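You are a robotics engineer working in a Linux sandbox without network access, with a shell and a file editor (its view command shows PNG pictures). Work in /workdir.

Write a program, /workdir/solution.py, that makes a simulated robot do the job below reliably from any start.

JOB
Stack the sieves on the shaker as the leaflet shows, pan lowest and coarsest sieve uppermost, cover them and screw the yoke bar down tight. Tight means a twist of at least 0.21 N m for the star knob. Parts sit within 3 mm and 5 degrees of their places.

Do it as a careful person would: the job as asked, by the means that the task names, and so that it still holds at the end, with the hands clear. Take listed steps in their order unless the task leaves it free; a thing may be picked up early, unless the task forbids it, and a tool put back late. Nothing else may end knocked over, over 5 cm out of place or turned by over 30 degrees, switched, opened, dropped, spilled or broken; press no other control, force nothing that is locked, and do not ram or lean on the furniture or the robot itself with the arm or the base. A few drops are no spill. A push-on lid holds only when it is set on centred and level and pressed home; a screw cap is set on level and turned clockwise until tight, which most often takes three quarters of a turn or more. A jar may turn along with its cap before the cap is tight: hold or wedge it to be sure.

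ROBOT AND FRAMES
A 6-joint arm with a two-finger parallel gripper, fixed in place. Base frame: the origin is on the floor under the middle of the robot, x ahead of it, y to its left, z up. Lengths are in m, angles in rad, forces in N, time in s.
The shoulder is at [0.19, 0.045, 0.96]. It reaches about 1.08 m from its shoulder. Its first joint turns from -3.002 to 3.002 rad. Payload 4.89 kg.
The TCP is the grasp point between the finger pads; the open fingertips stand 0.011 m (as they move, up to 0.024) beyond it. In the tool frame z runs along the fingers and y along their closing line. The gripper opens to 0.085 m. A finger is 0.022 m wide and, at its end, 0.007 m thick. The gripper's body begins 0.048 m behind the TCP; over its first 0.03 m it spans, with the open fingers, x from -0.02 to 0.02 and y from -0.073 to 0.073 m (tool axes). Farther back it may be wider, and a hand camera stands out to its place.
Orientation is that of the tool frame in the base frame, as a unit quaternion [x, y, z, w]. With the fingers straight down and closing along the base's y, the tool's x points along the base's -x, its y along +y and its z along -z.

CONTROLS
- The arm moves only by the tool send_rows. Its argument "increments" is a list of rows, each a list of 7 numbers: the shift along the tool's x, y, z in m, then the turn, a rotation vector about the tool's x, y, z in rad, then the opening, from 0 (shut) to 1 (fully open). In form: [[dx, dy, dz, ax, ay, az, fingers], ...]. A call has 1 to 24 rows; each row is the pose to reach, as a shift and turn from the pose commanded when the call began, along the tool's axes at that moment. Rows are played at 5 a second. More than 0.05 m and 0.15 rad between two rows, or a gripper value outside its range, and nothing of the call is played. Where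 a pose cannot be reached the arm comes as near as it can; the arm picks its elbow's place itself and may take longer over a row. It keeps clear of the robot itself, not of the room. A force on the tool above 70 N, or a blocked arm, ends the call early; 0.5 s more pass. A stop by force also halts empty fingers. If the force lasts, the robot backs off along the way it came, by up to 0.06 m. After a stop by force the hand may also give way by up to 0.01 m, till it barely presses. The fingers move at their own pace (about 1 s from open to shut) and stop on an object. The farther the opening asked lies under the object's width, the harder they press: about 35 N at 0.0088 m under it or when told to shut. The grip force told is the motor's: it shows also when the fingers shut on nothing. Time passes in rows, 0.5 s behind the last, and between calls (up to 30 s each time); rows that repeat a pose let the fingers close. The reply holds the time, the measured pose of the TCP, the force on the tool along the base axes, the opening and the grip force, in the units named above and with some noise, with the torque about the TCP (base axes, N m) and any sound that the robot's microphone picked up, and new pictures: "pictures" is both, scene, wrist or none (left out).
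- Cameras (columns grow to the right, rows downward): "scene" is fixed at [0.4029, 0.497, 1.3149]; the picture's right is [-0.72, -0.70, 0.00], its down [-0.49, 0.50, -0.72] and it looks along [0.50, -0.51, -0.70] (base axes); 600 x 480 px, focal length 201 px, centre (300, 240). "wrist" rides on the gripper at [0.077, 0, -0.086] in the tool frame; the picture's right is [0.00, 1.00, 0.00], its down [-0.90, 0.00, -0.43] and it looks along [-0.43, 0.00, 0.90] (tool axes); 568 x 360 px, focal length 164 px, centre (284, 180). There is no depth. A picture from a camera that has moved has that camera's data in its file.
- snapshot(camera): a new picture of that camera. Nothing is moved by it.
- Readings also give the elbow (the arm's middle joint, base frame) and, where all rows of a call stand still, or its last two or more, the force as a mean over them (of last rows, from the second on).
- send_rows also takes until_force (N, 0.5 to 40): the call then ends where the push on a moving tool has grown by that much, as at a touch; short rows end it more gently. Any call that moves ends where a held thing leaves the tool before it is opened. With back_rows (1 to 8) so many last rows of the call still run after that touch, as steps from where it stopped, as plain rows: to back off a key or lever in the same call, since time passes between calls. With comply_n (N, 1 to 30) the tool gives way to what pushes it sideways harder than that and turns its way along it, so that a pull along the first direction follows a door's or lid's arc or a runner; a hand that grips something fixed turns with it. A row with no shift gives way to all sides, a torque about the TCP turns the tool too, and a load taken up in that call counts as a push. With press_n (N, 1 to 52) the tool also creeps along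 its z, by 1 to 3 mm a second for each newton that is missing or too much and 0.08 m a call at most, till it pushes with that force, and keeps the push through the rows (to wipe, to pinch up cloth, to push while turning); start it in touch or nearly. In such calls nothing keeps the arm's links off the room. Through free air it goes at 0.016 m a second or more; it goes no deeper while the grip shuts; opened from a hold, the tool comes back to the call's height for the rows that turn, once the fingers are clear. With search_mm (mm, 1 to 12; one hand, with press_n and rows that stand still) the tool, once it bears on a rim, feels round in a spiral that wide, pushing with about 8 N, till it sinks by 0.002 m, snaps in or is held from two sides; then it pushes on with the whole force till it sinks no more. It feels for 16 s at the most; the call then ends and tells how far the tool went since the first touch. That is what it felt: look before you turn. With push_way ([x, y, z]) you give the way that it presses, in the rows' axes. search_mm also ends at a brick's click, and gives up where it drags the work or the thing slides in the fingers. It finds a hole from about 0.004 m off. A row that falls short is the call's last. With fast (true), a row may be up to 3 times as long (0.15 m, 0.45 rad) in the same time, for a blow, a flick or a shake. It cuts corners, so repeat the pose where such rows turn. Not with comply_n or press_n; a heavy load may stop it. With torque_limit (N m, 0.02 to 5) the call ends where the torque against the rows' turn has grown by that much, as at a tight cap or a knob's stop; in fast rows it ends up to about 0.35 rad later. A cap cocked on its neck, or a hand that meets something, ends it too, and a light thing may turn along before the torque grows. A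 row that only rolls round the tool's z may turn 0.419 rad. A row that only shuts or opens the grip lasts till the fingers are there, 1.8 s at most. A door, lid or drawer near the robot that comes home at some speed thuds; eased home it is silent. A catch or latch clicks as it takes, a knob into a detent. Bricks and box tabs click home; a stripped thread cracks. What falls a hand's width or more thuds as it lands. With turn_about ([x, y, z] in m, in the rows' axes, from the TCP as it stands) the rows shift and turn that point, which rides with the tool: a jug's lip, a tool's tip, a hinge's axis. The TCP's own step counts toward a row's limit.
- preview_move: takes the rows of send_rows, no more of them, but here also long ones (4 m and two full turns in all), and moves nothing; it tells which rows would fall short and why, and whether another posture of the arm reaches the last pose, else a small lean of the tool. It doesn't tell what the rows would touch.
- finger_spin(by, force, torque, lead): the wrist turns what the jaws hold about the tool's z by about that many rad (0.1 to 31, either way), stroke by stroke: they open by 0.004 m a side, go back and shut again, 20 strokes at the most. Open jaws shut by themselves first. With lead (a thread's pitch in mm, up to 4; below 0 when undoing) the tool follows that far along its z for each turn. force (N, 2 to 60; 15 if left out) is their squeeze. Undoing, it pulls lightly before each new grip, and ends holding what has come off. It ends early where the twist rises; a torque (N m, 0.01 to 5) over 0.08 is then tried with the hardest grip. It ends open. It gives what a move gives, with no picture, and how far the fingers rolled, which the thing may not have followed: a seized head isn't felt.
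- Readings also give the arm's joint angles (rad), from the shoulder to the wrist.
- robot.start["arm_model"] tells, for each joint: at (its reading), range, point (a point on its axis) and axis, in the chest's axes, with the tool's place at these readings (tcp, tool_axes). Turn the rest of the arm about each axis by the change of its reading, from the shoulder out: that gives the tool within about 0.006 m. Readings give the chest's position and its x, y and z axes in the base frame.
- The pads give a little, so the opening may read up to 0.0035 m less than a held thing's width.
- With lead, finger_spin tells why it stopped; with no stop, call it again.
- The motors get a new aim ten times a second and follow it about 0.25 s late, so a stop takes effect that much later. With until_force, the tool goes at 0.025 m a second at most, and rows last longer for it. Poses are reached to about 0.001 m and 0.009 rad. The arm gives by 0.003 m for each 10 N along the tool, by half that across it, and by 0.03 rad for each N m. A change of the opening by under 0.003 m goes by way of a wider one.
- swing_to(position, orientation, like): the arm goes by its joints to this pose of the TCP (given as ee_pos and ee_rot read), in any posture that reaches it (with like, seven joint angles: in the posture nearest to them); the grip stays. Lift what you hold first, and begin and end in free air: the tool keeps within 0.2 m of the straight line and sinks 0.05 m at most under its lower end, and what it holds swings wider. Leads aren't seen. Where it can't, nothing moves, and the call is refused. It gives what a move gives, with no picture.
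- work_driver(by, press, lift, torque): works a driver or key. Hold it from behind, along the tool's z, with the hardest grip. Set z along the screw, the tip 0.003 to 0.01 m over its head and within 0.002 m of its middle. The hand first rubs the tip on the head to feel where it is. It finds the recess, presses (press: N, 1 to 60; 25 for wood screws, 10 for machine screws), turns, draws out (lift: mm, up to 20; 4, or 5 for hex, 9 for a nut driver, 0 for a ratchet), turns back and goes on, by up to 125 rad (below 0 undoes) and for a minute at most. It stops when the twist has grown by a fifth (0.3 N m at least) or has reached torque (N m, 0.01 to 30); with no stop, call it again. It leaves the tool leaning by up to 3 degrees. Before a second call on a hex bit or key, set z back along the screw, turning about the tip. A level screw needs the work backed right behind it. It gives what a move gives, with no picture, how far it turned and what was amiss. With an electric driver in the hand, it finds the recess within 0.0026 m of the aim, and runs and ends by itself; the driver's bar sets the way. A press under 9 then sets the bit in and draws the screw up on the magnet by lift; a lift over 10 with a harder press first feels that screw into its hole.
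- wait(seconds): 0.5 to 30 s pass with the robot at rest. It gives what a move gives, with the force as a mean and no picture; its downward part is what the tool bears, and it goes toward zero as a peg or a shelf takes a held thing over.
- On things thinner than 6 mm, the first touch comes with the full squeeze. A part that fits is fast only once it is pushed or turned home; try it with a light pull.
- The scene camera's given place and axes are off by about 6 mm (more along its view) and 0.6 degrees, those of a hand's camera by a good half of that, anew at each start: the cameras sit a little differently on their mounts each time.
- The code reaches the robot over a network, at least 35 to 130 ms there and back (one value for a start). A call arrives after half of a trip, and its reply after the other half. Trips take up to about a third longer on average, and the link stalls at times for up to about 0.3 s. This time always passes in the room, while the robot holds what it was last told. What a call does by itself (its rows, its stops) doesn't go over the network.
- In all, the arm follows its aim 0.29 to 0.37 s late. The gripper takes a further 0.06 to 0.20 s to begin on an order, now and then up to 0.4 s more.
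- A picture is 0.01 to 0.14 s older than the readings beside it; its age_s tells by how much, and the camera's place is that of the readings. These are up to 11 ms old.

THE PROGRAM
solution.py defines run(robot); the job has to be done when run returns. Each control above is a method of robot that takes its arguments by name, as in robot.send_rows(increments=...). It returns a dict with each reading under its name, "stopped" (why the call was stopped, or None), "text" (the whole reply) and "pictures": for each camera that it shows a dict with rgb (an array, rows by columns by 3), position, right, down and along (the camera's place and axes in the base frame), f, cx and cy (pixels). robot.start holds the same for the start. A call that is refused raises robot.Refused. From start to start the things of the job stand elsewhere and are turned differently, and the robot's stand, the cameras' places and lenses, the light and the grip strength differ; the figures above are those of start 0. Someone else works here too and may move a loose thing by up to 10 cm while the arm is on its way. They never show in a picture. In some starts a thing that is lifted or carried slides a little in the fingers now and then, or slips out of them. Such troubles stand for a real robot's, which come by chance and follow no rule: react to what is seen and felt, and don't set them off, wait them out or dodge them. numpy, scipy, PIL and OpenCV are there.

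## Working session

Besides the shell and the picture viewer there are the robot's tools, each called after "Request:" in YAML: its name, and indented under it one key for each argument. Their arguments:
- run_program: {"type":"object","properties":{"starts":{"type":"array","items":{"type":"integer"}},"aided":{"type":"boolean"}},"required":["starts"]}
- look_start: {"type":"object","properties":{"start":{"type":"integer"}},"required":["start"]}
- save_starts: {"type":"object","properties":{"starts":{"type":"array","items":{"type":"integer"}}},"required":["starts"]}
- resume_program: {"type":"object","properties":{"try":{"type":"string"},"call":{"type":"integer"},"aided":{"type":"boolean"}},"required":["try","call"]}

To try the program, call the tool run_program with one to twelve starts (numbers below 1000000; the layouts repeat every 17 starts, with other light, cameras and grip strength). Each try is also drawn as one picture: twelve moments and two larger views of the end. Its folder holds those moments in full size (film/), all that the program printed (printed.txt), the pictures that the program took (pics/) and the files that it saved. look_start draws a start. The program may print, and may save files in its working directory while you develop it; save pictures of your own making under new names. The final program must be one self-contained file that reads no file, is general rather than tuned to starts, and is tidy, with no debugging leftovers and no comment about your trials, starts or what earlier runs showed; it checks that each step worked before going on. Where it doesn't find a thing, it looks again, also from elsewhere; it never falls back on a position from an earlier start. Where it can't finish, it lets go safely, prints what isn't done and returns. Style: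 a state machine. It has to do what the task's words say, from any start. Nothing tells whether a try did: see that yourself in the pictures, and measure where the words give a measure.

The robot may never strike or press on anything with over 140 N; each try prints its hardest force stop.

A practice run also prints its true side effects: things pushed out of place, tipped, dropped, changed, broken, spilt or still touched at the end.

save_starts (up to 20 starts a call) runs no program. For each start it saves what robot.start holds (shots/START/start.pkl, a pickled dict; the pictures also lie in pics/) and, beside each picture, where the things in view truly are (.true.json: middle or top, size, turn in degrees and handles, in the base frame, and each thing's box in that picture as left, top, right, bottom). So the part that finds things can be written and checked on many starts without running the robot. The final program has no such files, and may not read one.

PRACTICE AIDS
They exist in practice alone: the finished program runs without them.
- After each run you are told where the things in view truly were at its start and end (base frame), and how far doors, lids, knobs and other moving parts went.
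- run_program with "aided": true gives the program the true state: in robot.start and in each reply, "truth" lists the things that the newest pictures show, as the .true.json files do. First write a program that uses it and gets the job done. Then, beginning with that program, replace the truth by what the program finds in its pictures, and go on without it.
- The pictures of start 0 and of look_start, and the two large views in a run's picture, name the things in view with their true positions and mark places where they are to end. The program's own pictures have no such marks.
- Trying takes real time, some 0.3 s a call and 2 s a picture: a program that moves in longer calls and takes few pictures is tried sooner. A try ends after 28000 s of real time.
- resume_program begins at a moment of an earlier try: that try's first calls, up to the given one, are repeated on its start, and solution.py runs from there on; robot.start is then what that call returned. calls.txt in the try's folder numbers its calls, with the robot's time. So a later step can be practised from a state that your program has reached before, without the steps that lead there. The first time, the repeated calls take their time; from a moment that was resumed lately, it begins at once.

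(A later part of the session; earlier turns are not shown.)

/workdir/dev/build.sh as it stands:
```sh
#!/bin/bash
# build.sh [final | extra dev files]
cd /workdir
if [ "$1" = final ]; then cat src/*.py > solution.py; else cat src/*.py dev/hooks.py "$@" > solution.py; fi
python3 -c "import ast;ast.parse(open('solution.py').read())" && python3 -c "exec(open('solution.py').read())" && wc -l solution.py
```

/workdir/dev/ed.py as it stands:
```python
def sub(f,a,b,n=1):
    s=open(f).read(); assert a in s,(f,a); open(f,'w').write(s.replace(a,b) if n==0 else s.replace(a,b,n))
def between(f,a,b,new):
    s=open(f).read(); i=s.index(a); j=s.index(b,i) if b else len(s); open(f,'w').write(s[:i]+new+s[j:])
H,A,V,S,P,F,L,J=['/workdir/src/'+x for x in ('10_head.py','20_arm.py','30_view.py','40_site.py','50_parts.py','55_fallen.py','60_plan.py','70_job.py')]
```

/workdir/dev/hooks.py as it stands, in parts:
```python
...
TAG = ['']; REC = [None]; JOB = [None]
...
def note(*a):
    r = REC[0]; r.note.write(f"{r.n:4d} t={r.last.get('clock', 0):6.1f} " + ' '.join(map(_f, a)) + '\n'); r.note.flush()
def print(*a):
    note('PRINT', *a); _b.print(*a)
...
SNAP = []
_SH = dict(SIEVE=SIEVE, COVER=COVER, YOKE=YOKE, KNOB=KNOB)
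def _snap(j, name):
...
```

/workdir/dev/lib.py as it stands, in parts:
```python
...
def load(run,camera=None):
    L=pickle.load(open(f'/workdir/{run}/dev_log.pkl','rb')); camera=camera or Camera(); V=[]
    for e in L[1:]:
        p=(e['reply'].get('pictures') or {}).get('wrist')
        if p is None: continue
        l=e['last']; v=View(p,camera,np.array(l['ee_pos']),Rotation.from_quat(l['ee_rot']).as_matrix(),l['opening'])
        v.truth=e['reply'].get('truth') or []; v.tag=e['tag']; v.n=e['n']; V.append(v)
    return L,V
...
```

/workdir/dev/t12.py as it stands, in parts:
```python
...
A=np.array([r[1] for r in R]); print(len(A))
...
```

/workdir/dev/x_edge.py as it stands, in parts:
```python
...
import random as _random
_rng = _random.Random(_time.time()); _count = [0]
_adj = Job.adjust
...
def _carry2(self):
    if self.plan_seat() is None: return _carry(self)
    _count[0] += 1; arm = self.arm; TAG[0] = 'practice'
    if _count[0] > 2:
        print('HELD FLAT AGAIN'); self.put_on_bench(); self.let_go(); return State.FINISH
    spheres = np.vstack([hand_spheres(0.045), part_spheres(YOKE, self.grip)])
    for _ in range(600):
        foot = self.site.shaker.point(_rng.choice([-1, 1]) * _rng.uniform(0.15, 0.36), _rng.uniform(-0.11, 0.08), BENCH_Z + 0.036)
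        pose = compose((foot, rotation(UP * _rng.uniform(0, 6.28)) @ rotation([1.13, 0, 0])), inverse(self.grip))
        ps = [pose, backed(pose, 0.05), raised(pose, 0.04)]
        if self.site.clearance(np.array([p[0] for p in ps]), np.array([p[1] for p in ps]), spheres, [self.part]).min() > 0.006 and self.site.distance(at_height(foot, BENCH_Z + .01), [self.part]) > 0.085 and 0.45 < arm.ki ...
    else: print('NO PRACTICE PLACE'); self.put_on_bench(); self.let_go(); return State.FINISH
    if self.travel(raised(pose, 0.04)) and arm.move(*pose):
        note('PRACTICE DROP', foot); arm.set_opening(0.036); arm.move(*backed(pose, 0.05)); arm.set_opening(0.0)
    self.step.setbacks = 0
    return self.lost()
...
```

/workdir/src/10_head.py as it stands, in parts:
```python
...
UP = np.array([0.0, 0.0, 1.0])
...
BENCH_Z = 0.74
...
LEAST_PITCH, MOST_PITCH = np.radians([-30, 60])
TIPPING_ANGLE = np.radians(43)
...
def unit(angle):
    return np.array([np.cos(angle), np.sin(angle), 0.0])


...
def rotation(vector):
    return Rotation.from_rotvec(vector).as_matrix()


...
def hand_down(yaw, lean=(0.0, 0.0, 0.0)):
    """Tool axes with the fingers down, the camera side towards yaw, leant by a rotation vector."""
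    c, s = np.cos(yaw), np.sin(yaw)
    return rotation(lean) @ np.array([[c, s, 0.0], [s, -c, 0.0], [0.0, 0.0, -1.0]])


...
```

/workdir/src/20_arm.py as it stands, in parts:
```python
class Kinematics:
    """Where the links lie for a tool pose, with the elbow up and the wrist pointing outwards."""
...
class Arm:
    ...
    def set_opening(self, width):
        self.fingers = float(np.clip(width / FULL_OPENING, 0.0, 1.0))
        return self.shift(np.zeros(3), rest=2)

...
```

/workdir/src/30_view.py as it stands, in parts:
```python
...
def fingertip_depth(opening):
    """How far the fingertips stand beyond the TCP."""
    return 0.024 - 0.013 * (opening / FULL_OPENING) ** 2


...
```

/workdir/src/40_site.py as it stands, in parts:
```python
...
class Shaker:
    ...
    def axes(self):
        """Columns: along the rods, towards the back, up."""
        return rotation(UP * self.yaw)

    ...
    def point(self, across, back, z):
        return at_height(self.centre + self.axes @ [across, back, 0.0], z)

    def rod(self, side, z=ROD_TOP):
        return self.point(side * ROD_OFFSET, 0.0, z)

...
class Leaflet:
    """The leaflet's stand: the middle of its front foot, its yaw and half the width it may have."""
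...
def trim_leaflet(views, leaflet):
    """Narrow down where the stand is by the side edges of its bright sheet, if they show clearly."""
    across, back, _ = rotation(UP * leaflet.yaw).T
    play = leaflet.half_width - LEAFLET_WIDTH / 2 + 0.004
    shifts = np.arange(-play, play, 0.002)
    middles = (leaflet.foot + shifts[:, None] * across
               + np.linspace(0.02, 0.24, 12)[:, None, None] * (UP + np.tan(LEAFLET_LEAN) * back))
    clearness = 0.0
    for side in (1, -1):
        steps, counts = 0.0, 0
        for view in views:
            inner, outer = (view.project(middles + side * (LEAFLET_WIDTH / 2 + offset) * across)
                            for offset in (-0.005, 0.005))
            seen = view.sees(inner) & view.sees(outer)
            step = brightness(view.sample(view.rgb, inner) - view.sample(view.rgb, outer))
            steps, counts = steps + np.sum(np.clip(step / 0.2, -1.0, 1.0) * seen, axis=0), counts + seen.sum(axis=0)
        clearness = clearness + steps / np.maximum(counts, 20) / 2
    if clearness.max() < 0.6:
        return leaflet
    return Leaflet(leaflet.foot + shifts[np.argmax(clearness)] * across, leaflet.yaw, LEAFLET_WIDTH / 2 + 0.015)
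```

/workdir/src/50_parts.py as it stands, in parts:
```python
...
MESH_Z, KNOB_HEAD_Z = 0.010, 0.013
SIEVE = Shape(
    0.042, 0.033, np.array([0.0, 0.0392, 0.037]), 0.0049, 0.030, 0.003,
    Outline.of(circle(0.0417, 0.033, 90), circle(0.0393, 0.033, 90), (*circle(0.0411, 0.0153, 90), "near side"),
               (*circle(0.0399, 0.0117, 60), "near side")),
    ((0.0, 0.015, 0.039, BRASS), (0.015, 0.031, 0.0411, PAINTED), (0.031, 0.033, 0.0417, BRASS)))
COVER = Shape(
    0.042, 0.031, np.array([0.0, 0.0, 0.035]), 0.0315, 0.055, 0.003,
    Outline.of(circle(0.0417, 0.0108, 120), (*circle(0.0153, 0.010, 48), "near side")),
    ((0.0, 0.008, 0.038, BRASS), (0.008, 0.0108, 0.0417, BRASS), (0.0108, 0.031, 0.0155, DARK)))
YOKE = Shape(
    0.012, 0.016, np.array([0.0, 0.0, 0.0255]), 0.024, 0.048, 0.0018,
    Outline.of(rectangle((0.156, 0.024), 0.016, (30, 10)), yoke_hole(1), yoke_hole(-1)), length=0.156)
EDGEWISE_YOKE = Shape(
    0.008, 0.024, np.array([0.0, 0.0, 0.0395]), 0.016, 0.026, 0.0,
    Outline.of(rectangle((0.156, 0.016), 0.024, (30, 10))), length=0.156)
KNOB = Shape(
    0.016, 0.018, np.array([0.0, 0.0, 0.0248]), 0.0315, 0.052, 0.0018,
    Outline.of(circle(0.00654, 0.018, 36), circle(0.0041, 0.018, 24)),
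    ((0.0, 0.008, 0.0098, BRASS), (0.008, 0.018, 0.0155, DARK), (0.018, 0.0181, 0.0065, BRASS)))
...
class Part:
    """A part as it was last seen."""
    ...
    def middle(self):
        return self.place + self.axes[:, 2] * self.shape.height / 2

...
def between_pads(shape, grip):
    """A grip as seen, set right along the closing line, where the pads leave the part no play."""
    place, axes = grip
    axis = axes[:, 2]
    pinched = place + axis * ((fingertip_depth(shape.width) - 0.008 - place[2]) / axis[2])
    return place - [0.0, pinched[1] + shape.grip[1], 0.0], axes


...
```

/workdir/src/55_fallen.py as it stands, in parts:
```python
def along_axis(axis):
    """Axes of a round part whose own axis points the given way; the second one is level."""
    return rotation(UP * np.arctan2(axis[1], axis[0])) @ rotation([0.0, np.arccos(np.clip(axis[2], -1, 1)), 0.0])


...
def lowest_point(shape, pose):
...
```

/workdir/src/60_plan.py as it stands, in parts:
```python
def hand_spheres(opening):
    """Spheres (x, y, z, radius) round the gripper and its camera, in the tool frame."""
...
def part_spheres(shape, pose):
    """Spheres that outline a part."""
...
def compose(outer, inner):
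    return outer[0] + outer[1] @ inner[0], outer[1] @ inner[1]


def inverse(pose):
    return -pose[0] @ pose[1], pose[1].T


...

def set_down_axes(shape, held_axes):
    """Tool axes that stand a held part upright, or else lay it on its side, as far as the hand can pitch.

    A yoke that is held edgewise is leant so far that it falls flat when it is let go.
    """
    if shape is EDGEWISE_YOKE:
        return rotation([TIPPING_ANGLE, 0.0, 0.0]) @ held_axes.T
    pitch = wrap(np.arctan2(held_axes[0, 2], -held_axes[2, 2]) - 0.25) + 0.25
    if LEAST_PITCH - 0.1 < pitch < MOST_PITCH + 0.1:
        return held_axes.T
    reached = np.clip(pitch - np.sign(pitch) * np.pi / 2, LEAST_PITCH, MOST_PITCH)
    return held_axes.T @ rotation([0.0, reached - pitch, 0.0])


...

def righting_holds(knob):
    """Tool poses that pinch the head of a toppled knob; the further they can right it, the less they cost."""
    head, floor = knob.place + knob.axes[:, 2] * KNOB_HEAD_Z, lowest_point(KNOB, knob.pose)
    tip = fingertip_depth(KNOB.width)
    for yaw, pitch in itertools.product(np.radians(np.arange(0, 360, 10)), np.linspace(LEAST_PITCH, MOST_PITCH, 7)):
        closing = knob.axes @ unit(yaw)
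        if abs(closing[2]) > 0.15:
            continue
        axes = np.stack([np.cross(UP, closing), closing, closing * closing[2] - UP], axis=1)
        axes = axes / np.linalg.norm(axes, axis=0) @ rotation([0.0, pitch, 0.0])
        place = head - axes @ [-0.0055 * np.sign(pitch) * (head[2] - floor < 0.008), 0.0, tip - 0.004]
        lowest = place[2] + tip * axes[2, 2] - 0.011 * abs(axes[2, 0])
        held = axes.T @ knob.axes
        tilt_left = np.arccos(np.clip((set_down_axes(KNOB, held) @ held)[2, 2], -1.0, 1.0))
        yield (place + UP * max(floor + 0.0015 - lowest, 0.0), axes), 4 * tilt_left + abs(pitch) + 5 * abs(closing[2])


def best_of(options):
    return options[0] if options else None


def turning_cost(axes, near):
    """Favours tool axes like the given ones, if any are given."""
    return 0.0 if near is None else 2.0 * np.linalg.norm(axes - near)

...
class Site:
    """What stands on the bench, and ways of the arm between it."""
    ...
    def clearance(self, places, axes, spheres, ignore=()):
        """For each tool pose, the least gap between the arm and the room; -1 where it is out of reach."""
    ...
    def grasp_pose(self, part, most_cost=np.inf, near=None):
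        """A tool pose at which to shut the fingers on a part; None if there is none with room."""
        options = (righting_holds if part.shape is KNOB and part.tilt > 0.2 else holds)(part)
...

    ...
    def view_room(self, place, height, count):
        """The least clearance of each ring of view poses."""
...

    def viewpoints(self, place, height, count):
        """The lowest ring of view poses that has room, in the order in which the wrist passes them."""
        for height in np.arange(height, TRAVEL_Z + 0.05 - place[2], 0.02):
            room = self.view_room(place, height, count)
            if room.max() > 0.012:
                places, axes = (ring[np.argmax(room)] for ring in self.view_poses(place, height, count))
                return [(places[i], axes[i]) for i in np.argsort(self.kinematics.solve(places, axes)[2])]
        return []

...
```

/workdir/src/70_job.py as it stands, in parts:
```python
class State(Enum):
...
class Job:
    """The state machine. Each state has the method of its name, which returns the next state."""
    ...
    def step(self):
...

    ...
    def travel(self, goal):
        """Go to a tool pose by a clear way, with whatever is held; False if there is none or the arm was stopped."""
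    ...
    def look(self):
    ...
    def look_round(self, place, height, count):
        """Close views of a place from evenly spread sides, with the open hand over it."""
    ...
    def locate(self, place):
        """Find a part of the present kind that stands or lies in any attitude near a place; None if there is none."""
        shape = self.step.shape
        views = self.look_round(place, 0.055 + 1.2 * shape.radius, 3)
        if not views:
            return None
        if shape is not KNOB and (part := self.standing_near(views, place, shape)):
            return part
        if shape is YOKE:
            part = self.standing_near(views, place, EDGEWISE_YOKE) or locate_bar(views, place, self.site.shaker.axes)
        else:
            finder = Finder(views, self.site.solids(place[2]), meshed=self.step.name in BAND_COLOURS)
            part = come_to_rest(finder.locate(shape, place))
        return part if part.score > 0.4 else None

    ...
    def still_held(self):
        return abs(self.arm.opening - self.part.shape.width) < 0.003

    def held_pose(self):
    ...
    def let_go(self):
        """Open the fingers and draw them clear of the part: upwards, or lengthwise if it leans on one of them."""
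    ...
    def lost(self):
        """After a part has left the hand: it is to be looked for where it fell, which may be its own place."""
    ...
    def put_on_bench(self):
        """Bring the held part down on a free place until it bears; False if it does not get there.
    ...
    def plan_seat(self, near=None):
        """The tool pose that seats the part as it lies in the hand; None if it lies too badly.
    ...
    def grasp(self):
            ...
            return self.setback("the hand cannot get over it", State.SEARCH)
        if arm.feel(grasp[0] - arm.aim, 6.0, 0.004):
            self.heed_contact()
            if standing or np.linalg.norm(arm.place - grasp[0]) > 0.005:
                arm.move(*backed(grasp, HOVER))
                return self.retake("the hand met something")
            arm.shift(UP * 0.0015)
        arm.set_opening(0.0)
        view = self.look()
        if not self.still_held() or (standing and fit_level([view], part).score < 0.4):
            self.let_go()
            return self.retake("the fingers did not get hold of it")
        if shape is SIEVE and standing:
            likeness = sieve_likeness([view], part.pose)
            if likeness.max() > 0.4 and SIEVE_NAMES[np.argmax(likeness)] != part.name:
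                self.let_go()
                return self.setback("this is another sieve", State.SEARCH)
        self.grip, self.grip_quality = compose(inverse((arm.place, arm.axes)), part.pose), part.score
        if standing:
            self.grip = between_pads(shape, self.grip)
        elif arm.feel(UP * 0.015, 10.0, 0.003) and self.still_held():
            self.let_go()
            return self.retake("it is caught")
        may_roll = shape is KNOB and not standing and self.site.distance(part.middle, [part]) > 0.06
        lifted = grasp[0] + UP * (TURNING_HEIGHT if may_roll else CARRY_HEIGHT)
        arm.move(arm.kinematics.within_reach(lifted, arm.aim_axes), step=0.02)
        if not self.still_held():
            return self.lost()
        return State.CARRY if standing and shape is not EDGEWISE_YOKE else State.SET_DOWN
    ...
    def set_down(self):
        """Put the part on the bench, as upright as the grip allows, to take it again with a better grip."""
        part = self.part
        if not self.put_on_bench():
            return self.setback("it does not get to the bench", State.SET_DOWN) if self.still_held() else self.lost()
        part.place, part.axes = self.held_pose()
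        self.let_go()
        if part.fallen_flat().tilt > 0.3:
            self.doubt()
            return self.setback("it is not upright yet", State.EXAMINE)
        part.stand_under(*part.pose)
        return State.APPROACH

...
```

```bash
cd /workdir; tail -14 runs/039_start44/dev_log.txt | cut -c1-220; echo; sed -n 60,120p dev/hooks.py | cut -c1-220; grep -v "send_rows" runs/039_start47/dev_log.txt | sed -n 14,62p | cut -c1-190
```

```text
  73 t= 158.7     fit 3 q 0.477 [0.6758 0.3170 0.7400] moved(tool) [0.0085 -0.0008 -0.0000] rot [-0.0, -0.0, -2.1] truth star knob d=[-0.0362 -0.0510 0.0000] tilt 0
  73 t= 158.7 PRINT yoke bar: it is not seen standing there
  73 t= 158.7     cpu 5.397
  73 t= 158.7 == examine yoke bar
  83 t= 184.2     fit 3 q 0.214 [0.6555 0.4329 0.7400] moved(tool) [-0.0063 0.0046 -0.0000] rot [-0.0, -0.0, -1.6] truth star knob d=[-0.0565 0.0649 0.0000] tilt 0
  83 t= 184.2     fit 3 q 0.234 [0.5996 0.4909 0.7400] moved(tool) [0.0007 -0.0025 0.0000] rot [-0.0, -0.0, -1.2] truth star knob d=[0.0626 -0.0011 0.0000] tilt 0
  83 t= 184.2     fit 3 q 0.253 [0.6421 0.2017 0.7400] moved(tool) [-0.0077 0.0003 -0.0000] rot [0.0, 0.0, 0.4] truth sand sieve d=[0.0571 0.1377 -0.0005] tilt 0
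  83 t= 184.2     fit 3 q 0.205 [0.7326 0.2643 0.7400] moved(tool) [-0.0057 0.0007 -0.0000] rot [-0.0, -0.0, -2.5] truth star knob d=[0.0206 -0.1037 0.0000] tilt 0
  83 t= 184.2     fit 3 q 1.000 [0.5828 0.3656 0.7400] moved(tool) [-0.0010 0.0014 -0.0000] rot [-0.0, -0.0, -0.2] truth yoke bar d=[-0.0002 -0.0004 -0.0040] tilt 90
  83 t= 184.2     cpu 6.179
  83 t= 184.2 PRINT Cannot go on: list index out of range
  83 t= 184.2 PRINT Cannot go on: list index out of range
  83 t= 184.2 PRINT Cannot go on: list index out of range
  83 t= 184.2 END

def fit_pose(views, shape, pose, freedoms, pivot=None):
    p, q = _fit_pose(views, shape, pose, freedoms, pivot); A = views[0].tool_axes
    note('    fit', len(freedoms), 'q', float(q), p[0], 'moved(tool)', (p[0] - pose[0]) @ A, 'rot', np.degrees(rotation_vector(p[1] @ pose[1].T) @ A).round(1).tolist(), _truth(p[0]))
    return p, q
_press = Arm.press
def _press2(self, *a, **k):
    r = _press(self, *a, **k); j = JOB[0]
    if j and j.grip is not None: note('    press sank', round(r * 1e3, 1), 'foot-seat', ((j.held_pose()[0] - j.seat_place()) * 1e3).round(1).tolist(), 'F', self.reading.get('mean force'))
    return r
Arm.press = _press2
_cg = Job.check_grip
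def _cg2(self):
    g = self.grip; r = _cg(self)
    note('    grip', r, 'slid', ((self.grip[0] - g[0]) * 1e3).round(1).tolist(), (self.grip[0] * 1e3).round(1).tolist(), np.degrees(self.grip[1][:2, 2]).round(1).tolist(), _truth(self.held_pose()[0])); return r
Job.check_grip = _cg2
_loc = Finder.locate
def _loc2(self, shape, middle):
    p = _loc(self, shape, middle); note('    locate from', middle, 'score', float(p.score), 'middle', p.middle, 'axis', p.axes[:, 2], _truth(p.middle - UP * shape.height / 2)); return p
Finder.locate = _loc2
_init = Job.__init__
def _init2(self, robot):
    _init(self, robot); JOB[0] = self
Job.__init__ = _init2
_run = run
def run(robot):
    rec = Recorder(robot)
    try: _run(rec)
    except Exception: note(_tb.format_exc()); _b.print(_tb.format_exc()[-150:])
    finally: note('END'); rec.save()
  35 t=  95.9 == grasp yoke bar
  39 t= 104.1     fit 3 q 0.906 [0.8241 0.0415 0.7400] moved(tool) [-0.0003 -0.0010 -0.0000] rot [-0.0, -0.0, 0.1] truth yoke bar d=[0.0001 -0.0005 0.0000] tilt 0
  42 t= 109.0 PRINT yoke bar: it slipped out of the fingers
  42 t= 109.0 == approach yoke bar
  45 t= 111.3     fit 3 q 1.000 [0.8161 0.0285 0.7400] moved(tool) [-0.0015 -0.0009 -0.0000] rot [-0.0, -0.0, 0.3] truth yoke bar d=[0.0001 -0.0005 0.0000] tilt 0
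  48 t= 115.9     fit 3 q 0.984 [0.8159 0.0285 0.7400] moved(tool) [-0.0007 -0.0014 -0.0000] rot [0.0, 0.0, -1.2] truth yoke bar d=[-0.0001 -0.0005 0.0000] tilt 0
  48 t= 115.9     cpu 3.748
  48 t= 115.9 == grasp yoke bar
  52 t= 123.5     fit 3 q 0.800 [0.8161 0.0284 0.7400] moved(tool) [-0.0002 -0.0000 0.0000] rot [0.0, -0.0, 0.0] truth yoke bar d=[0.0001 -0.0006 0.0000] tilt 0
  56 t= 134.3 PRACTICE DROP [0.7006 0.0846 0.7760]
  61 t= 142.5 PRINT yoke bar: it slipped out of the fingers
  61 t= 142.5 == approach yoke bar
  65 t= 151.1     fit 3 q 0.234 [0.6890 -0.0269 0.7400] moved(tool) [-0.0024 -0.0051 0.0000] rot [-0.0, -0.0, -2.2] truth sand sieve d=[0.0650 0.0111 -0.0005] tilt 0
  65 t= 151.1     fit 3 q 0.421 [0.6465 0.0821 0.7400] moved(tool) [-0.0008 -0.0010 0.0000] rot [-0.0, -0.0, -1.1] truth yoke bar d=[-0.0545 -0.0089 0.0000] tilt 0
  65 t= 151.1     fit 3 q 0.160 [0.7698 0.0855 0.7400] moved(tool) [-0.0040 -0.0024 0.0000] rot [0.0, 0.0, 3.5] truth yoke bar d=[0.0688 -0.0055 0.0000] tilt 0
  65 t= 151.1     fit 3 q 0.266 [0.6665 -0.0932 0.7400] moved(tool) [-0.0076 0.0016 0.0000] rot [0.0, 0.0, 2.0] truth sand sieve d=[0.0425 -0.0552 -0.0005] tilt 0
  65 t= 151.1 PRINT yoke bar: it is not seen standing there
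  65 t= 151.1     cpu 4.908
  65 t= 151.1 == examine yoke bar
  65 t= 151.1 PRINT yoke bar: it is not where it was
  65 t= 151.1 == search yoke bar
  87 t= 198.2     cpu 13.881
  87 t= 198.2     [] [('', [0.701, 0.091], 1.0), ('', [0.267, 0.315], 0.92), ('', [0.313, 0.469], 0.68), ('', [0.271, 0.519], 0.64), ('pan', [0.761, -0.105], 0.81), ('gravel sieve', [0.485, 
  87 t= 198.2 == choose yoke bar
  87 t= 198.2 == approach yoke bar
  91 t= 223.2     fit 3 q 1.000 [0.7012 0.0905 0.7400] moved(tool) [-0.0016 -0.0006 -0.0003] rot [-0.0, -0.0, 0.2] truth yoke bar d=[0.0002 -0.0005 0.0000] tilt 0
  91 t= 223.2 == grasp yoke bar
  95 t= 231.1     fit 3 q 0.908 [0.7010 0.0907 0.7400] moved(tool) [0.0002 0.0003 0.0000] rot [0.0, -0.0, -0.0] truth yoke bar d=[-0.0000 -0.0003 0.0000] tilt 0
  98 t= 235.8 PRINT yoke bar: it slipped out of the fingers
  98 t= 235.8 == approach yoke bar
 101 t= 238.1     fit 3 q 0.273 [0.6144 0.1243 0.7400] moved(tool) [0.0016 -0.0012 0.0003] rot [-0.0, 0.0, 0.1] truth yoke bar d=[-0.0926 0.0953 0.0000] tilt 180
 101 t= 238.1     fit 3 q 0.344 [0.6834 -0.0199 0.7400] moved(tool) [0.0031 -0.0012 0.0005] rot [-0.0, 0.0, 0.1] truth yoke bar d=[-0.0236 -0.0489 0.0000] tilt 180
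 101 t= 238.1     fit 3 q 0.227 [0.6680 -0.0940 0.7400] moved(tool) [-0.0068 -0.0018 -0.0012] rot [-0.1, 0.0, 0.4] truth sand sieve d=[0.0440 -0.0560 -0.0005] tilt 0
 101 t= 238.1     fit 3 q 0.234 [0.7980 -0.1055 0.7400] moved(tool) [0.0014 0.0061 0.0002] rot [-0.1, 0.0, 0.4] truth catch pan d=[0.0380 -0.0005 -0.0005] tilt 0
 101 t= 238.1 PRINT yoke bar: it is not seen standing there
 101 t= 238.1     cpu 5.427
 101 t= 238.1 == examine yoke bar
 101 t= 238.1 PRINT yoke bar: it is not where it was
 101 t= 238.1 == search yoke bar
 123 t= 284.9     cpu 14.269
 123 t= 284.9     [] [('', [0.705, 0.029], 1.0), ('', [0.267, 0.315], 0.92), ('', [0.313, 0.469], 0.68), ('', [0.271, 0.519], 0.64), ('pan', [0.761, -0.105], 0.81), ('gravel sieve', [0.485, 
 123 t= 284.9 == choose yoke bar
 123 t= 284.9 == approach yoke bar
 127 t= 310.1     fit 3 q 0.977 [0.7074 0.0288 0.7400] moved(tool) [-0.0008 -0.0016 0.0000] rot [0.0, 0.0, -0.5] truth yoke bar d=[0.0004 -0.0002 0.0000] tilt 180
 127 t= 310.1     cpu 2.062
 127 t= 310.1 == grasp yoke bar
 131 t= 318.5     fit 3 q 0.827 [0.7074 0.0286 0.7400] moved(tool) [-0.0001 -0.0002 0.0000] rot [0.0, -0.0, 0.1] truth yoke bar d=[0.0004 -0.0004 0.0000] tilt 180
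 135 t= 330.4 PRACTICE DROP [0.7312 0.0581 0.7760]
 140 t= 338.3 PRINT yoke bar: it slipped out of the fingers
```

```bash
cd /workdir && sed -i 's/_SH = dict(SIEVE=SIEVE,/_SH = dict(EDGEWISE_YOKE=EDGEWISE_YOKE, SIEVE=SIEVE,/' dev/hooks.py && sed -i 's/> 0.085 and 0.45/> 0.075 and 0.45/; s/range(600)/range(2000)/' dev/x_edge.py && dev/build.sh dev/x_edge.py
cat > dev/mc_wall.py <<'E'
exec(open('/workdir/dev/lib.py').read())
rng=np.random.default_rng(0)
sites=[]
for r in sorted(glob.glob('/workdir/runs/032_start*'))[:6]:
    S=pickle.load(open(r+'/dev_snap.pkl','rb')); s=[x for x in S if x['steps']==2][0]
    SH=dict(SIEVE=SIEVE,COVER=COVER,YOKE=YOKE,KNOB=KNOB)
    lf=Leaflet(s['leaflet'][0],s['leaflet'][1],0.225)
    sites.append(Site(Kinematics(s['start']),Shaker(*s['shaker']),lf,[],[Part(SH[p[0]],*p[1:]) for p in s['fitted']]))
def sample(site,where):
    lf=site.leaflet; A=rotation(UP*lf.yaw); sh=site.shaker; gap=rng.uniform(0,.02)
    kind=rng.choice(3,p=[.6,.25,.15]); axis=[unit(rng.uniform(0,6.28)),-UP,UP][kind]
    if where=='leaflet side': sg=rng.choice([-1,1]); n=sg*A[:,0]; p=lf.foot+A@[sg*.21,rng.uniform(0,.195),0]
    if where=='leaflet foot': n=-A[:,1]; p=lf.foot+A@[rng.uniform(-.21,.21),0,0]
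    if where=='housing side': sg=rng.choice([-1,1]); n=sg*sh.axes[:,0]; p=sh.point(sg*.1,rng.uniform(-.075,.075),BENCH_Z)
    if where=='housing back': n=sh.axes[:,1]; p=sh.point(rng.uniform(-.1,.1),.075,BENCH_Z)
    if where=='housing front': n=-sh.axes[:,1]; p=sh.point(rng.uniform(-.1,.1),-.075,BENCH_Z)
    c=abs(axis@n); ext=.009*c+.0155*np.sqrt(1-c*c); mid=p+n*(ext+gap)
    pose=(mid-axis*.009,along_axis(axis)); pose=(pose[0]+UP*(BENCH_Z-lowest_point(KNOB,pose)),pose[1])
    return Part(KNOB,*pose),kind
for where in ('leaflet side','leaflet foot','housing side','housing back','housing front'):
    res=[]
    for site in sites:
        for _ in range(14):
            k,kind=sample(site,where); site.loose=[k]
            vp=site.viewpoints(k.middle,0.074,3)
            res.append((kind,site.grasp_pose(k) is not None,np.mean([v[0][2] for v in vp])-k.middle[2] if vp else 1))
    res=np.array(res); print(where,'hold rim/down/up',[round(res[res[:,0]==i,1].mean(),2) for i in range(3)],'view height median',np.median(res[:,2]).round(3),'share over .14',(res[:,2]>.14).mean().round(2))
E
python3 dev/mc_wall.py
```

```text
2128 solution.py
leaflet side hold rim/down/up [np.float64(0.04), np.float64(0.24), np.float64(0.17)] view height median 0.194 share over .14 0.79
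leaflet foot hold rim/down/up [np.float64(0.73), np.float64(1.0), np.float64(1.0)] view height median 0.074 share over .14 0.0
housing side hold rim/down/up [np.float64(0.44), np.float64(1.0), np.float64(0.92)] view height median 0.214 share over .14 0.73
housing back hold rim/down/up [np.float64(0.35), np.float64(0.92), np.float64(0.73)] view height median 0.194 share over .14 0.67
housing front hold rim/down/up [np.float64(0.38), np.float64(1.0), np.float64(1.0)] view height median 0.174 share over .14 0.6
```

Request:
run_program:
  starts: [44,45,48]
  aided: true

```text
start 44: the program ran to its end; ended at 266 s after 112 calls; force stops 0; side effects: none; picture: runs/040_start44/film.png
truly, at the start (base frame, m): catch pan middle [1.045, -0.116, 0.757], turned -109.0 degrees; dust sieve middle [0.675, 0.534, 0.757], turned -56.0 degrees; sand sieve middle [0.585, 0.064, 0.757], turned 9.0 degrees; grit sieve middle [0.457, 0.409, 0.757], turned -139.0 degrees; gravel sieve middle [0.768, -0.031, 0.757], turned 70.0 degrees; sieve cover middle [0.503, 0.259, 0.755], turned 91.0 degrees; yoke bar middle [0.943, 0.062, 0.748], turned 147.0 degrees; star knob middle [0.712, 0.368, 0.749], turned -21.0 degrees; star knob middle [0.537, 0.492, 0.749], turned 18.0 degrees
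truly, at the end (base frame, m): catch pan middle [1.045, -0.116, 0.757], turned -109.0 degrees; dust sieve middle [0.675, 0.534, 0.757], turned -56.0 degrees; sand sieve middle [0.585, 0.064, 0.757], turned 9.0 degrees; grit sieve middle [0.457, 0.409, 0.757], turned -139.0 degrees; gravel sieve middle [0.768, -0.031, 0.757], turned 70.0 degrees; sieve cover middle [0.503, 0.259, 0.755], turned 91.0 degrees; yoke bar middle [0.883, -0.136, 0.748], turned 0.0 degrees; star knob middle [0.712, 0.368, 0.749], turned -21.0 degrees
yoke bar: it slipped out of the fingers
yoke bar: it is not seen standing there
yoke bar: it is not where it was
yoke bar: it slipped out of the fingers
HELD FLAT AGAIN

start 45: the program ran to its end; ended at 182 s after 74 calls; force stops 0; side effects: none; picture: runs/040_start45/film.png
truly, at the start (base frame, m): catch pan middle [0.896, -0.215, 0.757], turned 89.0 degrees; dust sieve middle [0.586, 0.403, 0.757], turned 17.0 degrees; sand sieve middle [0.891, 0.147, 0.757], turned 24.0 degrees; grit sieve middle [0.371, 0.403, 0.757], turned -130.0 degrees; gravel sieve middle [0.59, 0.015, 0.757], turned -147.0 degrees; sieve cover middle [0.478, 0.297, 0.755], turned -120.0 degrees; yoke bar middle [0.866, -0.071, 0.748], turned -155.0 degrees; star knob middle [0.79, 0.291, 0.749], turned -160.0 degrees; star knob middle [0.487, 0.533, 0.749], turned -166.0 degrees
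truly, at the end (base frame, m): catch pan middle [0.896, -0.215, 0.757], turned 89.0 degrees; dust sieve middle [0.586, 0.403, 0.757], turned 17.0 degrees; sand sieve middle [0.891, 0.147, 0.757], turned 24.0 degrees; grit sieve middle [0.371, 0.403, 0.757], turned -130.0 degrees; gravel sieve middle [0.59, 0.015, 0.757], turned -147.0 degrees; sieve cover middle [0.478, 0.297, 0.755], turned -120.0 degrees; yoke bar middle [0.882, -0.037, 0.748], turned -160.0 degrees; star knob middle [0.79, 0.291, 0.749], turned -160.0 degrees; star knob middle [0.487, 0.533, 0.749], turned -166.0 degrees; leaflet middle [0.963, 0.341, 0.873], turned -43.0 degrees
yoke bar: the hand met something
NO PRACTICE PLACE

start 48: the program ran to its end; ended at 244 s after 102 calls; force stops 0; side effects: none; picture: runs/040_start48/film.png
truly, at the start (base frame, m): catch pan middle [0.773, -0.239, 0.757], turned -147.0 degrees; dust sieve middle [0.29, 0.252, 0.757], turned 3.0 degrees; sand sieve middle [0.821, 0.024, 0.757], turned 140.0 degrees; grit sieve middle [0.492, -0.006, 0.757], turned -149.0 degrees; gravel sieve middle [0.976, -0.24, 0.757], turned -99.0 degrees; sieve cover middle [0.618, -0.128, 0.755], turned 17.0 degrees; yoke bar middle [0.893, -0.112, 0.748], turned -144.0 degrees; star knob middle [0.534, 0.213, 0.749], turned 96.0 degrees; star knob middle [0.401, 0.297, 0.749], turned 123.0 degrees
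truly, at the end (base frame, m): catch pan middle [0.773, -0.239, 0.757], turned -147.0 degrees; dust sieve middle [0.29, 0.252, 0.757], turned 3.0 degrees; sand sieve middle [0.821, 0.024, 0.757], turned 140.0 degrees; grit sieve middle [0.492, -0.006, 0.757], turned -149.0 degrees; gravel sieve middle [0.976, -0.24, 0.757], turned -99.0 degrees; sieve cover middle [0.618, -0.128, 0.755], turned 17.0 degrees; yoke bar middle [0.875, -0.115, 0.748], turned 20.0 degrees; star knob middle [0.534, 0.213, 0.749], turned 96.0 degrees; star knob middle [0.401, 0.297, 0.749], turned 123.0 degrees
yoke bar: it slipped out of the fingers
yoke bar: it is not seen standing there
yoke bar: it is not where it was
yoke bar: it slipped out of the fingers
HELD FLAT AGAIN
```

```bash
cd /workdir && python3 - <<'E'
exec(open('/workdir/dev/ed.py').read())
sub(S,'LEAFLET_WIDTH / 2 + 0.015)','LEAFLET_WIDTH / 2 + 0.007)')
sub(L,'''    A yoke that is held edgewise is leant so far that it falls flat when it is let go.
    """
    if shape is EDGEWISE_YOKE:
        return rotation([TIPPING_ANGLE, 0.0, 0.0]) @ held_axes.T
''','''    A yoke that is held edgewise is leant so far that it falls flat when it is let go, and a knob that is held by
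    its ends stays on its rim.
    """
    if shape is EDGEWISE_YOKE:
        return rotation([TIPPING_ANGLE, 0.0, 0.0]) @ held_axes.T
    if by_the_ends(held_axes):
        return hand_down(0.0)
''')
sub(L,'''def set_down_axes(''','''def by_the_ends(held_axes):
    """Whether a part lies with its axis along the closing line."""
    return abs(held_axes[1, 2]) > 0.9


def set_down_axes(''')
a=open(L).read(); i=a.index('def righting_holds'); j=a.index('def best_of')
a=a[:i]+'''def righting_holds(knob):
    """Tool poses that pinch a toppled knob; the further they can right it, the less they cost.

    It is taken across its head, or else by its ends, which only serves to fetch it out into the open.
    """
    floor, axis = lowest_point(KNOB, knob.pose), knob.axes[:, 2]
    pinches = [(knob.axes @ unit(yaw), knob.place + axis * KNOB_HEAD_Z, KNOB.width)
               for yaw in np.radians(np.arange(0, 360, 10))]
    pinches += [(side * axis, knob.middle, KNOB.height) for side in (1, -1)]
    for (closing, middle, width), pitch in itertools.product(pinches, np.linspace(LEAST_PITCH, MOST_PITCH, 7)):
        if abs(closing[2]) > 0.15:
            continue
        axes = np.stack([np.cross(UP, closing), closing, closing * closing[2] - UP], axis=1)
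        axes = axes / np.linalg.norm(axes, axis=0) @ rotation([0.0, pitch, 0.0])
        held, tip = axes.T @ knob.axes, fingertip_depth(width)
        tilt_left = np.arccos(np.clip((set_down_axes(KNOB, held) @ held)[2, 2], -1.0, 1.0))
        cost = 4 * tilt_left + abs(pitch) + 5 * abs(closing[2]) + 2 * by_the_ends(held)
        for aside in (0.0, 0.007, -0.007):
            place = middle - axes @ [aside - 0.0055 * np.sign(pitch) * (middle[2] - floor < 0.008), 0.0, tip - 0.004]
            lowest = place[2] + tip * axes[2, 2] - 0.011 * abs(axes[2, 0])
            yield (place + UP * max(floor + 0.0015 - lowest, 0.0), axes), cost + 300 * abs(aside)


'''+a[j:]
open(L,'w').write(a)
sub(L,'''    def viewpoints(self, place, height, count):
''','''    def vantage(self, place, height, count):
        """The place itself, or else the nearest one beside it that has room for a ring of views at a height."""
        spots = [place] + [place + distance * unit(angle) for distance in (0.03, 0.055, 0.08)
                           for angle in np.radians(np.arange(0, 360, 30))]
        return next((spot for spot in spots if self.view_room(spot, height, count).max() > 0.012), place)

    def viewpoints(self, place, height, count):
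''')
sub(J,'''        views = self.look_round(place, 0.055 + 1.2 * shape.radius, 3)
''','''        height = 0.055 + 1.2 * shape.radius
        views = self.look_round(self.site.vantage(place, height, 3) if shape is KNOB else place, height, 3)
''')
sub(J,'''        return abs(self.arm.opening - self.part.shape.width) < 0.003
''','''        shape = self.part.shape
        return abs(self.arm.opening - (shape.height if by_the_ends(self.grip[1]) else shape.width)) < 0.003
''')
sub(J,'''        view = self.look()
        if not self.still_held() or''','''        view, tool = self.look(), (arm.place, arm.axes)
        self.grip = compose(inverse(tool), part.pose)
        if not self.still_held() or''')
sub(J,'''        self.grip, self.grip_quality = compose(inverse((arm.place, arm.axes)), part.pose), part.score
        if standing:
            self.grip = between_pads(shape, self.grip)
''','''        if standing:
            self.grip, self.grip_quality = between_pads(shape, compose(inverse(tool), part.pose)), part.score
''')
E
grep -n "still_held\|grip_quality\|self.grip = " src/70_job.py | cut -c1-140
sed -i 's/,0.225)/,0.217)/; s/vp=site.viewpoints(k.middle,0.074,3)/vp=site.viewpoints(site.vantage(k.middle,0.074,3),0.074,3)/' dev/mc_wall.py; python3 dev/mc_wall.py | sed 's/np.float64//g'
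sed -i 's/_count = \[0\]/_count = [2]/' dev/x_edge.py; dev/build.sh dev/x_edge.py
```

```text
62:        self.grip = None
63:        self.grip_quality = 0.0
214:    def still_held(self):
225:        if quality < 0.75 * self.grip_quality:
228:        if quality < 0.6 * self.grip_quality:
230:        self.grip = between_pads(shape, compose(inverse((self.arm.place, self.arm.axes)), pose))
236:        self.grip = None
244:        self.grip = None
261:            if self.heed_contact() or not self.still_held():
267:            if not self.still_held():
299:            if not self.still_held() or (arm.press(4.0) < 0.0007 and attempt > 0):
301:        if not self.still_held():
436:        self.grip = compose(inverse(tool), part.pose)
437:        if not self.still_held() or (standing and fit_level([view], part).score < 0.4):
446:            self.grip, self.grip_quality = between_pads(shape, compose(inverse(tool), part.pose)), part.score
447:        elif arm.feel(UP * 0.015, 10.0, 0.003) and self.still_held():
453:        if not self.still_held():
473:            return self.setback("it does not get to the bench", State.SET_DOWN) if self.still_held() else self.lost()
488:        if not self.still_held():
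501:            if self.still_held() and self.push_home():
506:            if self.still_held():
508:            if not self.still_held():
515:        self.grip = None
558:            if self.still_held() and not self.put_on_bench() and self.still_held():
565:        self.part = self.grip = None
leaflet side hold rim/down/up [(0.34), (0.48), (0.67)] view height median 0.074 share over .14 0.24
leaflet foot hold rim/down/up [(0.96), (1.0), (1.0)] view height median 0.074 share over .14 0.0
housing side hold rim/down/up [(0.94), (1.0), (0.92)] view height median 0.074 share over .14 0.0
housing back hold rim/down/up [(0.81), (0.96), (0.73)] view height median 0.074 share over .14 0.0
housing front hold rim/down/up [(0.87), (1.0), (1.0)] view height median 0.074 share over .14 0.0
2150 solution.py
```

Request:
resume_program:
  try: "039_start44"
  call: 83
  aided: true

```text
start 44: the program ran to its end; ended at 424 s after 92 calls; force stops 0; side effects: none; picture: runs/041_start44/film.png
truly, at the start (base frame, m): catch pan middle [1.045, -0.116, 0.757], turned -109.0 degrees; dust sieve middle [0.675, 0.534, 0.757], turned -56.0 degrees; sand sieve middle [0.585, 0.064, 0.757], turned 9.0 degrees; grit sieve middle [0.457, 0.409, 0.757], turned -139.0 degrees; gravel sieve middle [0.768, -0.031, 0.757], turned 70.0 degrees; sieve cover middle [0.503, 0.259, 0.755], turned 91.0 degrees; yoke bar middle [0.943, 0.062, 0.748], turned 147.0 degrees; star knob middle [0.712, 0.368, 0.749], turned -21.0 degrees; star knob middle [0.537, 0.492, 0.749], turned 18.0 degrees
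truly, at the end (base frame, m): 
yoke bar: not seen
HELD FLAT AGAIN
```

Request:
resume_program:
  try: "039_start45"
  call: 128
  aided: true

```text
start 45: the program ran to its end; ended at 555 s after 92 calls; force stops 0; side effects: none; picture: runs/042_start45/film.png
truly, at the start (base frame, m): catch pan middle [0.896, -0.215, 0.757], turned 89.0 degrees; dust sieve middle [0.586, 0.403, 0.757], turned 17.0 degrees; sand sieve middle [0.891, 0.147, 0.757], turned 24.0 degrees; grit sieve middle [0.371, 0.403, 0.757], turned -130.0 degrees; gravel sieve middle [0.59, 0.015, 0.757], turned -147.0 degrees; sieve cover middle [0.478, 0.297, 0.755], turned -120.0 degrees; yoke bar middle [0.866, -0.071, 0.748], turned -155.0 degrees; star knob middle [0.79, 0.291, 0.749], turned -160.0 degrees; star knob middle [0.487, 0.533, 0.749], turned -166.0 degrees
truly, at the end (base frame, m): catch pan middle [0.896, -0.215, 0.757], turned 89.0 degrees; dust sieve middle [0.586, 0.403, 0.757], turned 17.0 degrees; sand sieve middle [0.891, 0.147, 0.757], turned 24.0 degrees; grit sieve middle [0.371, 0.403, 0.757], turned -130.0 degrees; gravel sieve middle [0.59, 0.015, 0.757], turned -147.0 degrees; sieve cover middle [0.478, 0.297, 0.755], turned -120.0 degrees; yoke bar middle [0.742, -0.065, 0.748], turned -40.0 degrees; star knob middle [0.79, 0.291, 0.749], turned -160.0 degrees; star knob middle [0.487, 0.533, 0.749], turned -166.0 degrees
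yoke bar: not seen
HELD FLAT AGAIN
```

```bash
cd /workdir; for r in 041_start44 042_start45; do grep -A9 "== grasp" runs/$r/dev_log.txt | head -9 | cut -c1-185; done
python3 - <<'E'
exec(open('/workdir/dev/ed.py').read())
sub(L,'''        for aside in (0.0, 0.007, -0.007):
            place = middle - axes @ [aside - 0.0055 * np.sign(pitch) * (middle[2] - floor < 0.008), 0.0, tip - 0.004]
            lowest = place[2] + tip * axes[2, 2] - 0.011 * abs(axes[2, 0])
            yield (place + UP * max(floor + 0.0015 - lowest, 0.0), axes), cost + 300 * abs(aside)
''','''        best_aside = -0.0055 * np.sign(pitch) * (middle[2] - floor < 0.008)
        for aside in (best_aside, 0.007, -0.007):
            place = middle - axes @ [aside, 0.0, tip - 0.004]
            lowest = place[2] + tip * axes[2, 2] - 0.011 * abs(axes[2, 0])
            yield (place + UP * max(floor + 0.0015 - lowest, 0.0), axes), cost + 300 * abs(aside - best_aside)
''')
E
cat > dev/x_high.py <<'E'
# dev only: the knobs are dropped from high, with an imagined stack on the shaker
import random as _random
_rng = _random.Random(_time.time()); _count = [0]; _last = [None]
Job.MAX_SETBACKS = 8
_adj = Job.adjust
def _adj2(self):
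    r = _adj(self); s = self.site
    s.fitted = [Part(st.shape, s.shaker.rod(0, st.seat_z), s.shaker.axes) for st in self.steps[:7]]
    self.steps = self.steps[7:]; self.others = [p for p in s.loose if p.shape is not KNOB]; return r
Job.adjust = _adj2
_stock = Job.take_stock
def _stock2(self, views):
    _stock(self, views); self.site.loose += getattr(self, 'others', [])
Job.take_stock = _stock2
def _rel(self, p): return ((p - self.site.shaker.centre) @ self.site.shaker.axes)[:2].round(2).tolist()
_grasp = Job.grasp
def _grasp2(self):
    if _last[0] and len(_last[0]) == 2: _last[0] += [_rel(self, self.part.middle), round(np.degrees(self.part.tilt))]
    return _grasp(self)
Job.grasp = _grasp2
_carry = Job.carry
def _carry2(self):
    if self.plan_seat() is None: return _carry(self)
    arm = self.arm; TAG[0] = 'practice'
    if _last[0]: _b.print('OK', *_last[0], self.step.setbacks); _last[0] = None
    _count[0] += 1
    if _count[0] > 4:
        self.put_on_bench(); self.let_go(); return State.FINISH
    spheres = np.vstack([hand_spheres(0.055), part_spheres(KNOB, self.grip)])
    kind = _rng.choice(['side', 'corner']); side = np.sign((arm.place - self.site.shaker.centre) @ self.site.shaker.axes[:, 0])
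    for i in range(400):
        if i == 300: kind = 'side'
        place = self.site.shaker.point(*dict(side=(side * 0.18, 0.0), corner=(side * 0.15, 0.09))[kind], BENCH_Z + _rng.uniform(0.18, 0.28))
        axes = hand_down(_rng.uniform(0, 6.28)) @ rotation([0, _rng.uniform(0.4, 1.0), 0])
        if self.site.clearance(np.array([place, place + UP * .03]), np.array([axes] * 2), spheres, [self.part]).min() > 0.015: break
    if self.travel((place, axes)):
        note('PRACTICE DROP', kind); arm.set_opening(0.05); arm.set_opening(0.0)
    elif self.still_held(): return _carry2(self)
    self.step.setbacks = 0; self.step.examined = []; _last[0] = [kind, int(side)]
    return self.lost()
Job.carry = _carry2
def _give(self):
    _b.print('FAILED', _last[0]); return State.FINISH
Job.give_up = _give
def print(*a):
    note('PRINT', *a)
    if not any(k in a[0] for k in ('slipped', 'upright yet', 'leans', 'not seen', 'not where')): _b.print(*a)
E
dev/build.sh dev/x_high.py
```

```text
  67 t= 367.1 == grasp yoke bar
  71 t= 375.2     fit 3 q 0.945 [0.5829 0.3646 0.7400] moved(tool) [-0.0002 -0.0007 0.0000] rot [0.0, -0.0, 0.2] truth yoke bar d=[-0.0001 -0.0004 -0.0040] tilt 90
  72 t= 377.4 == set_down yoke bar
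  76 t= 394.2     send_rows {'until_force': 3.0} stopped: stopped in row 4: touch sound: None [0.8937 -0.1099 0.7746] 0.016 [-0.2, 1.1, 0.3] [-0.02, -0.1, 0.0] 
  78 t= 397.3 == approach yoke bar
  81 t= 401.0     fit 3 q 0.984 [0.8884 -0.1216 0.7400] moved(tool) [-0.0008 -0.0012 -0.0000] rot [0.0, -0.0, 0.4] truth yoke bar d=[0.0004 -0.0006 0.0000] tilt 180
  81 t= 401.0     cpu 2.051
  81 t= 401.0 == grasp yoke bar
  85 t= 408.6     fit 3 q 0.914 [0.8880 -0.1232 0.7400] moved(tool) [-0.0001 -0.0017 -0.0000] rot [-0.0, 0.0, -0.2] truth yoke bar d=[-0.0000 -0.0012 0.0000] tilt 180
  68 t= 504.9 == grasp yoke bar
  72 t= 512.9     fit 3 q 0.926 [0.7428 -0.0413 0.7400] moved(tool) [0.0001 0.0008 0.0000] rot [-0.0, 0.0, -0.1] truth yoke bar d=[0.0008 0.0007 -0.0040] tilt 90
  73 t= 515.2 == set_down yoke bar
  76 t= 524.7     send_rows {'until_force': 3.0} stopped: stopped in row 5: touch sound: None [0.7600 -0.0440 0.7749] 0.016 [0.4, 1.2, 0.3] [0.06, 0.06, -0.02] 
  78 t= 527.8 == approach yoke bar
  81 t= 531.6     fit 3 q 1.000 [0.7516 -0.0523 0.7400] moved(tool) [0.0001 -0.0015 0.0000] rot [-0.0, -0.0, -0.4] truth yoke bar d=[0.0006 0.0007 0.0000] tilt 0
  81 t= 531.6 == grasp yoke bar
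  85 t= 539.0     fit 3 q 0.914 [0.7519 -0.0516 0.7400] moved(tool) [0.0002 0.0007 -0.0000] rot [-0.0, -0.0, -0.0] truth yoke bar d=[-0.0001 0.0004 0.0000] tilt 0
  86 t= 541.4 PRINT HELD FLAT AGAIN
2169 solution.py
```

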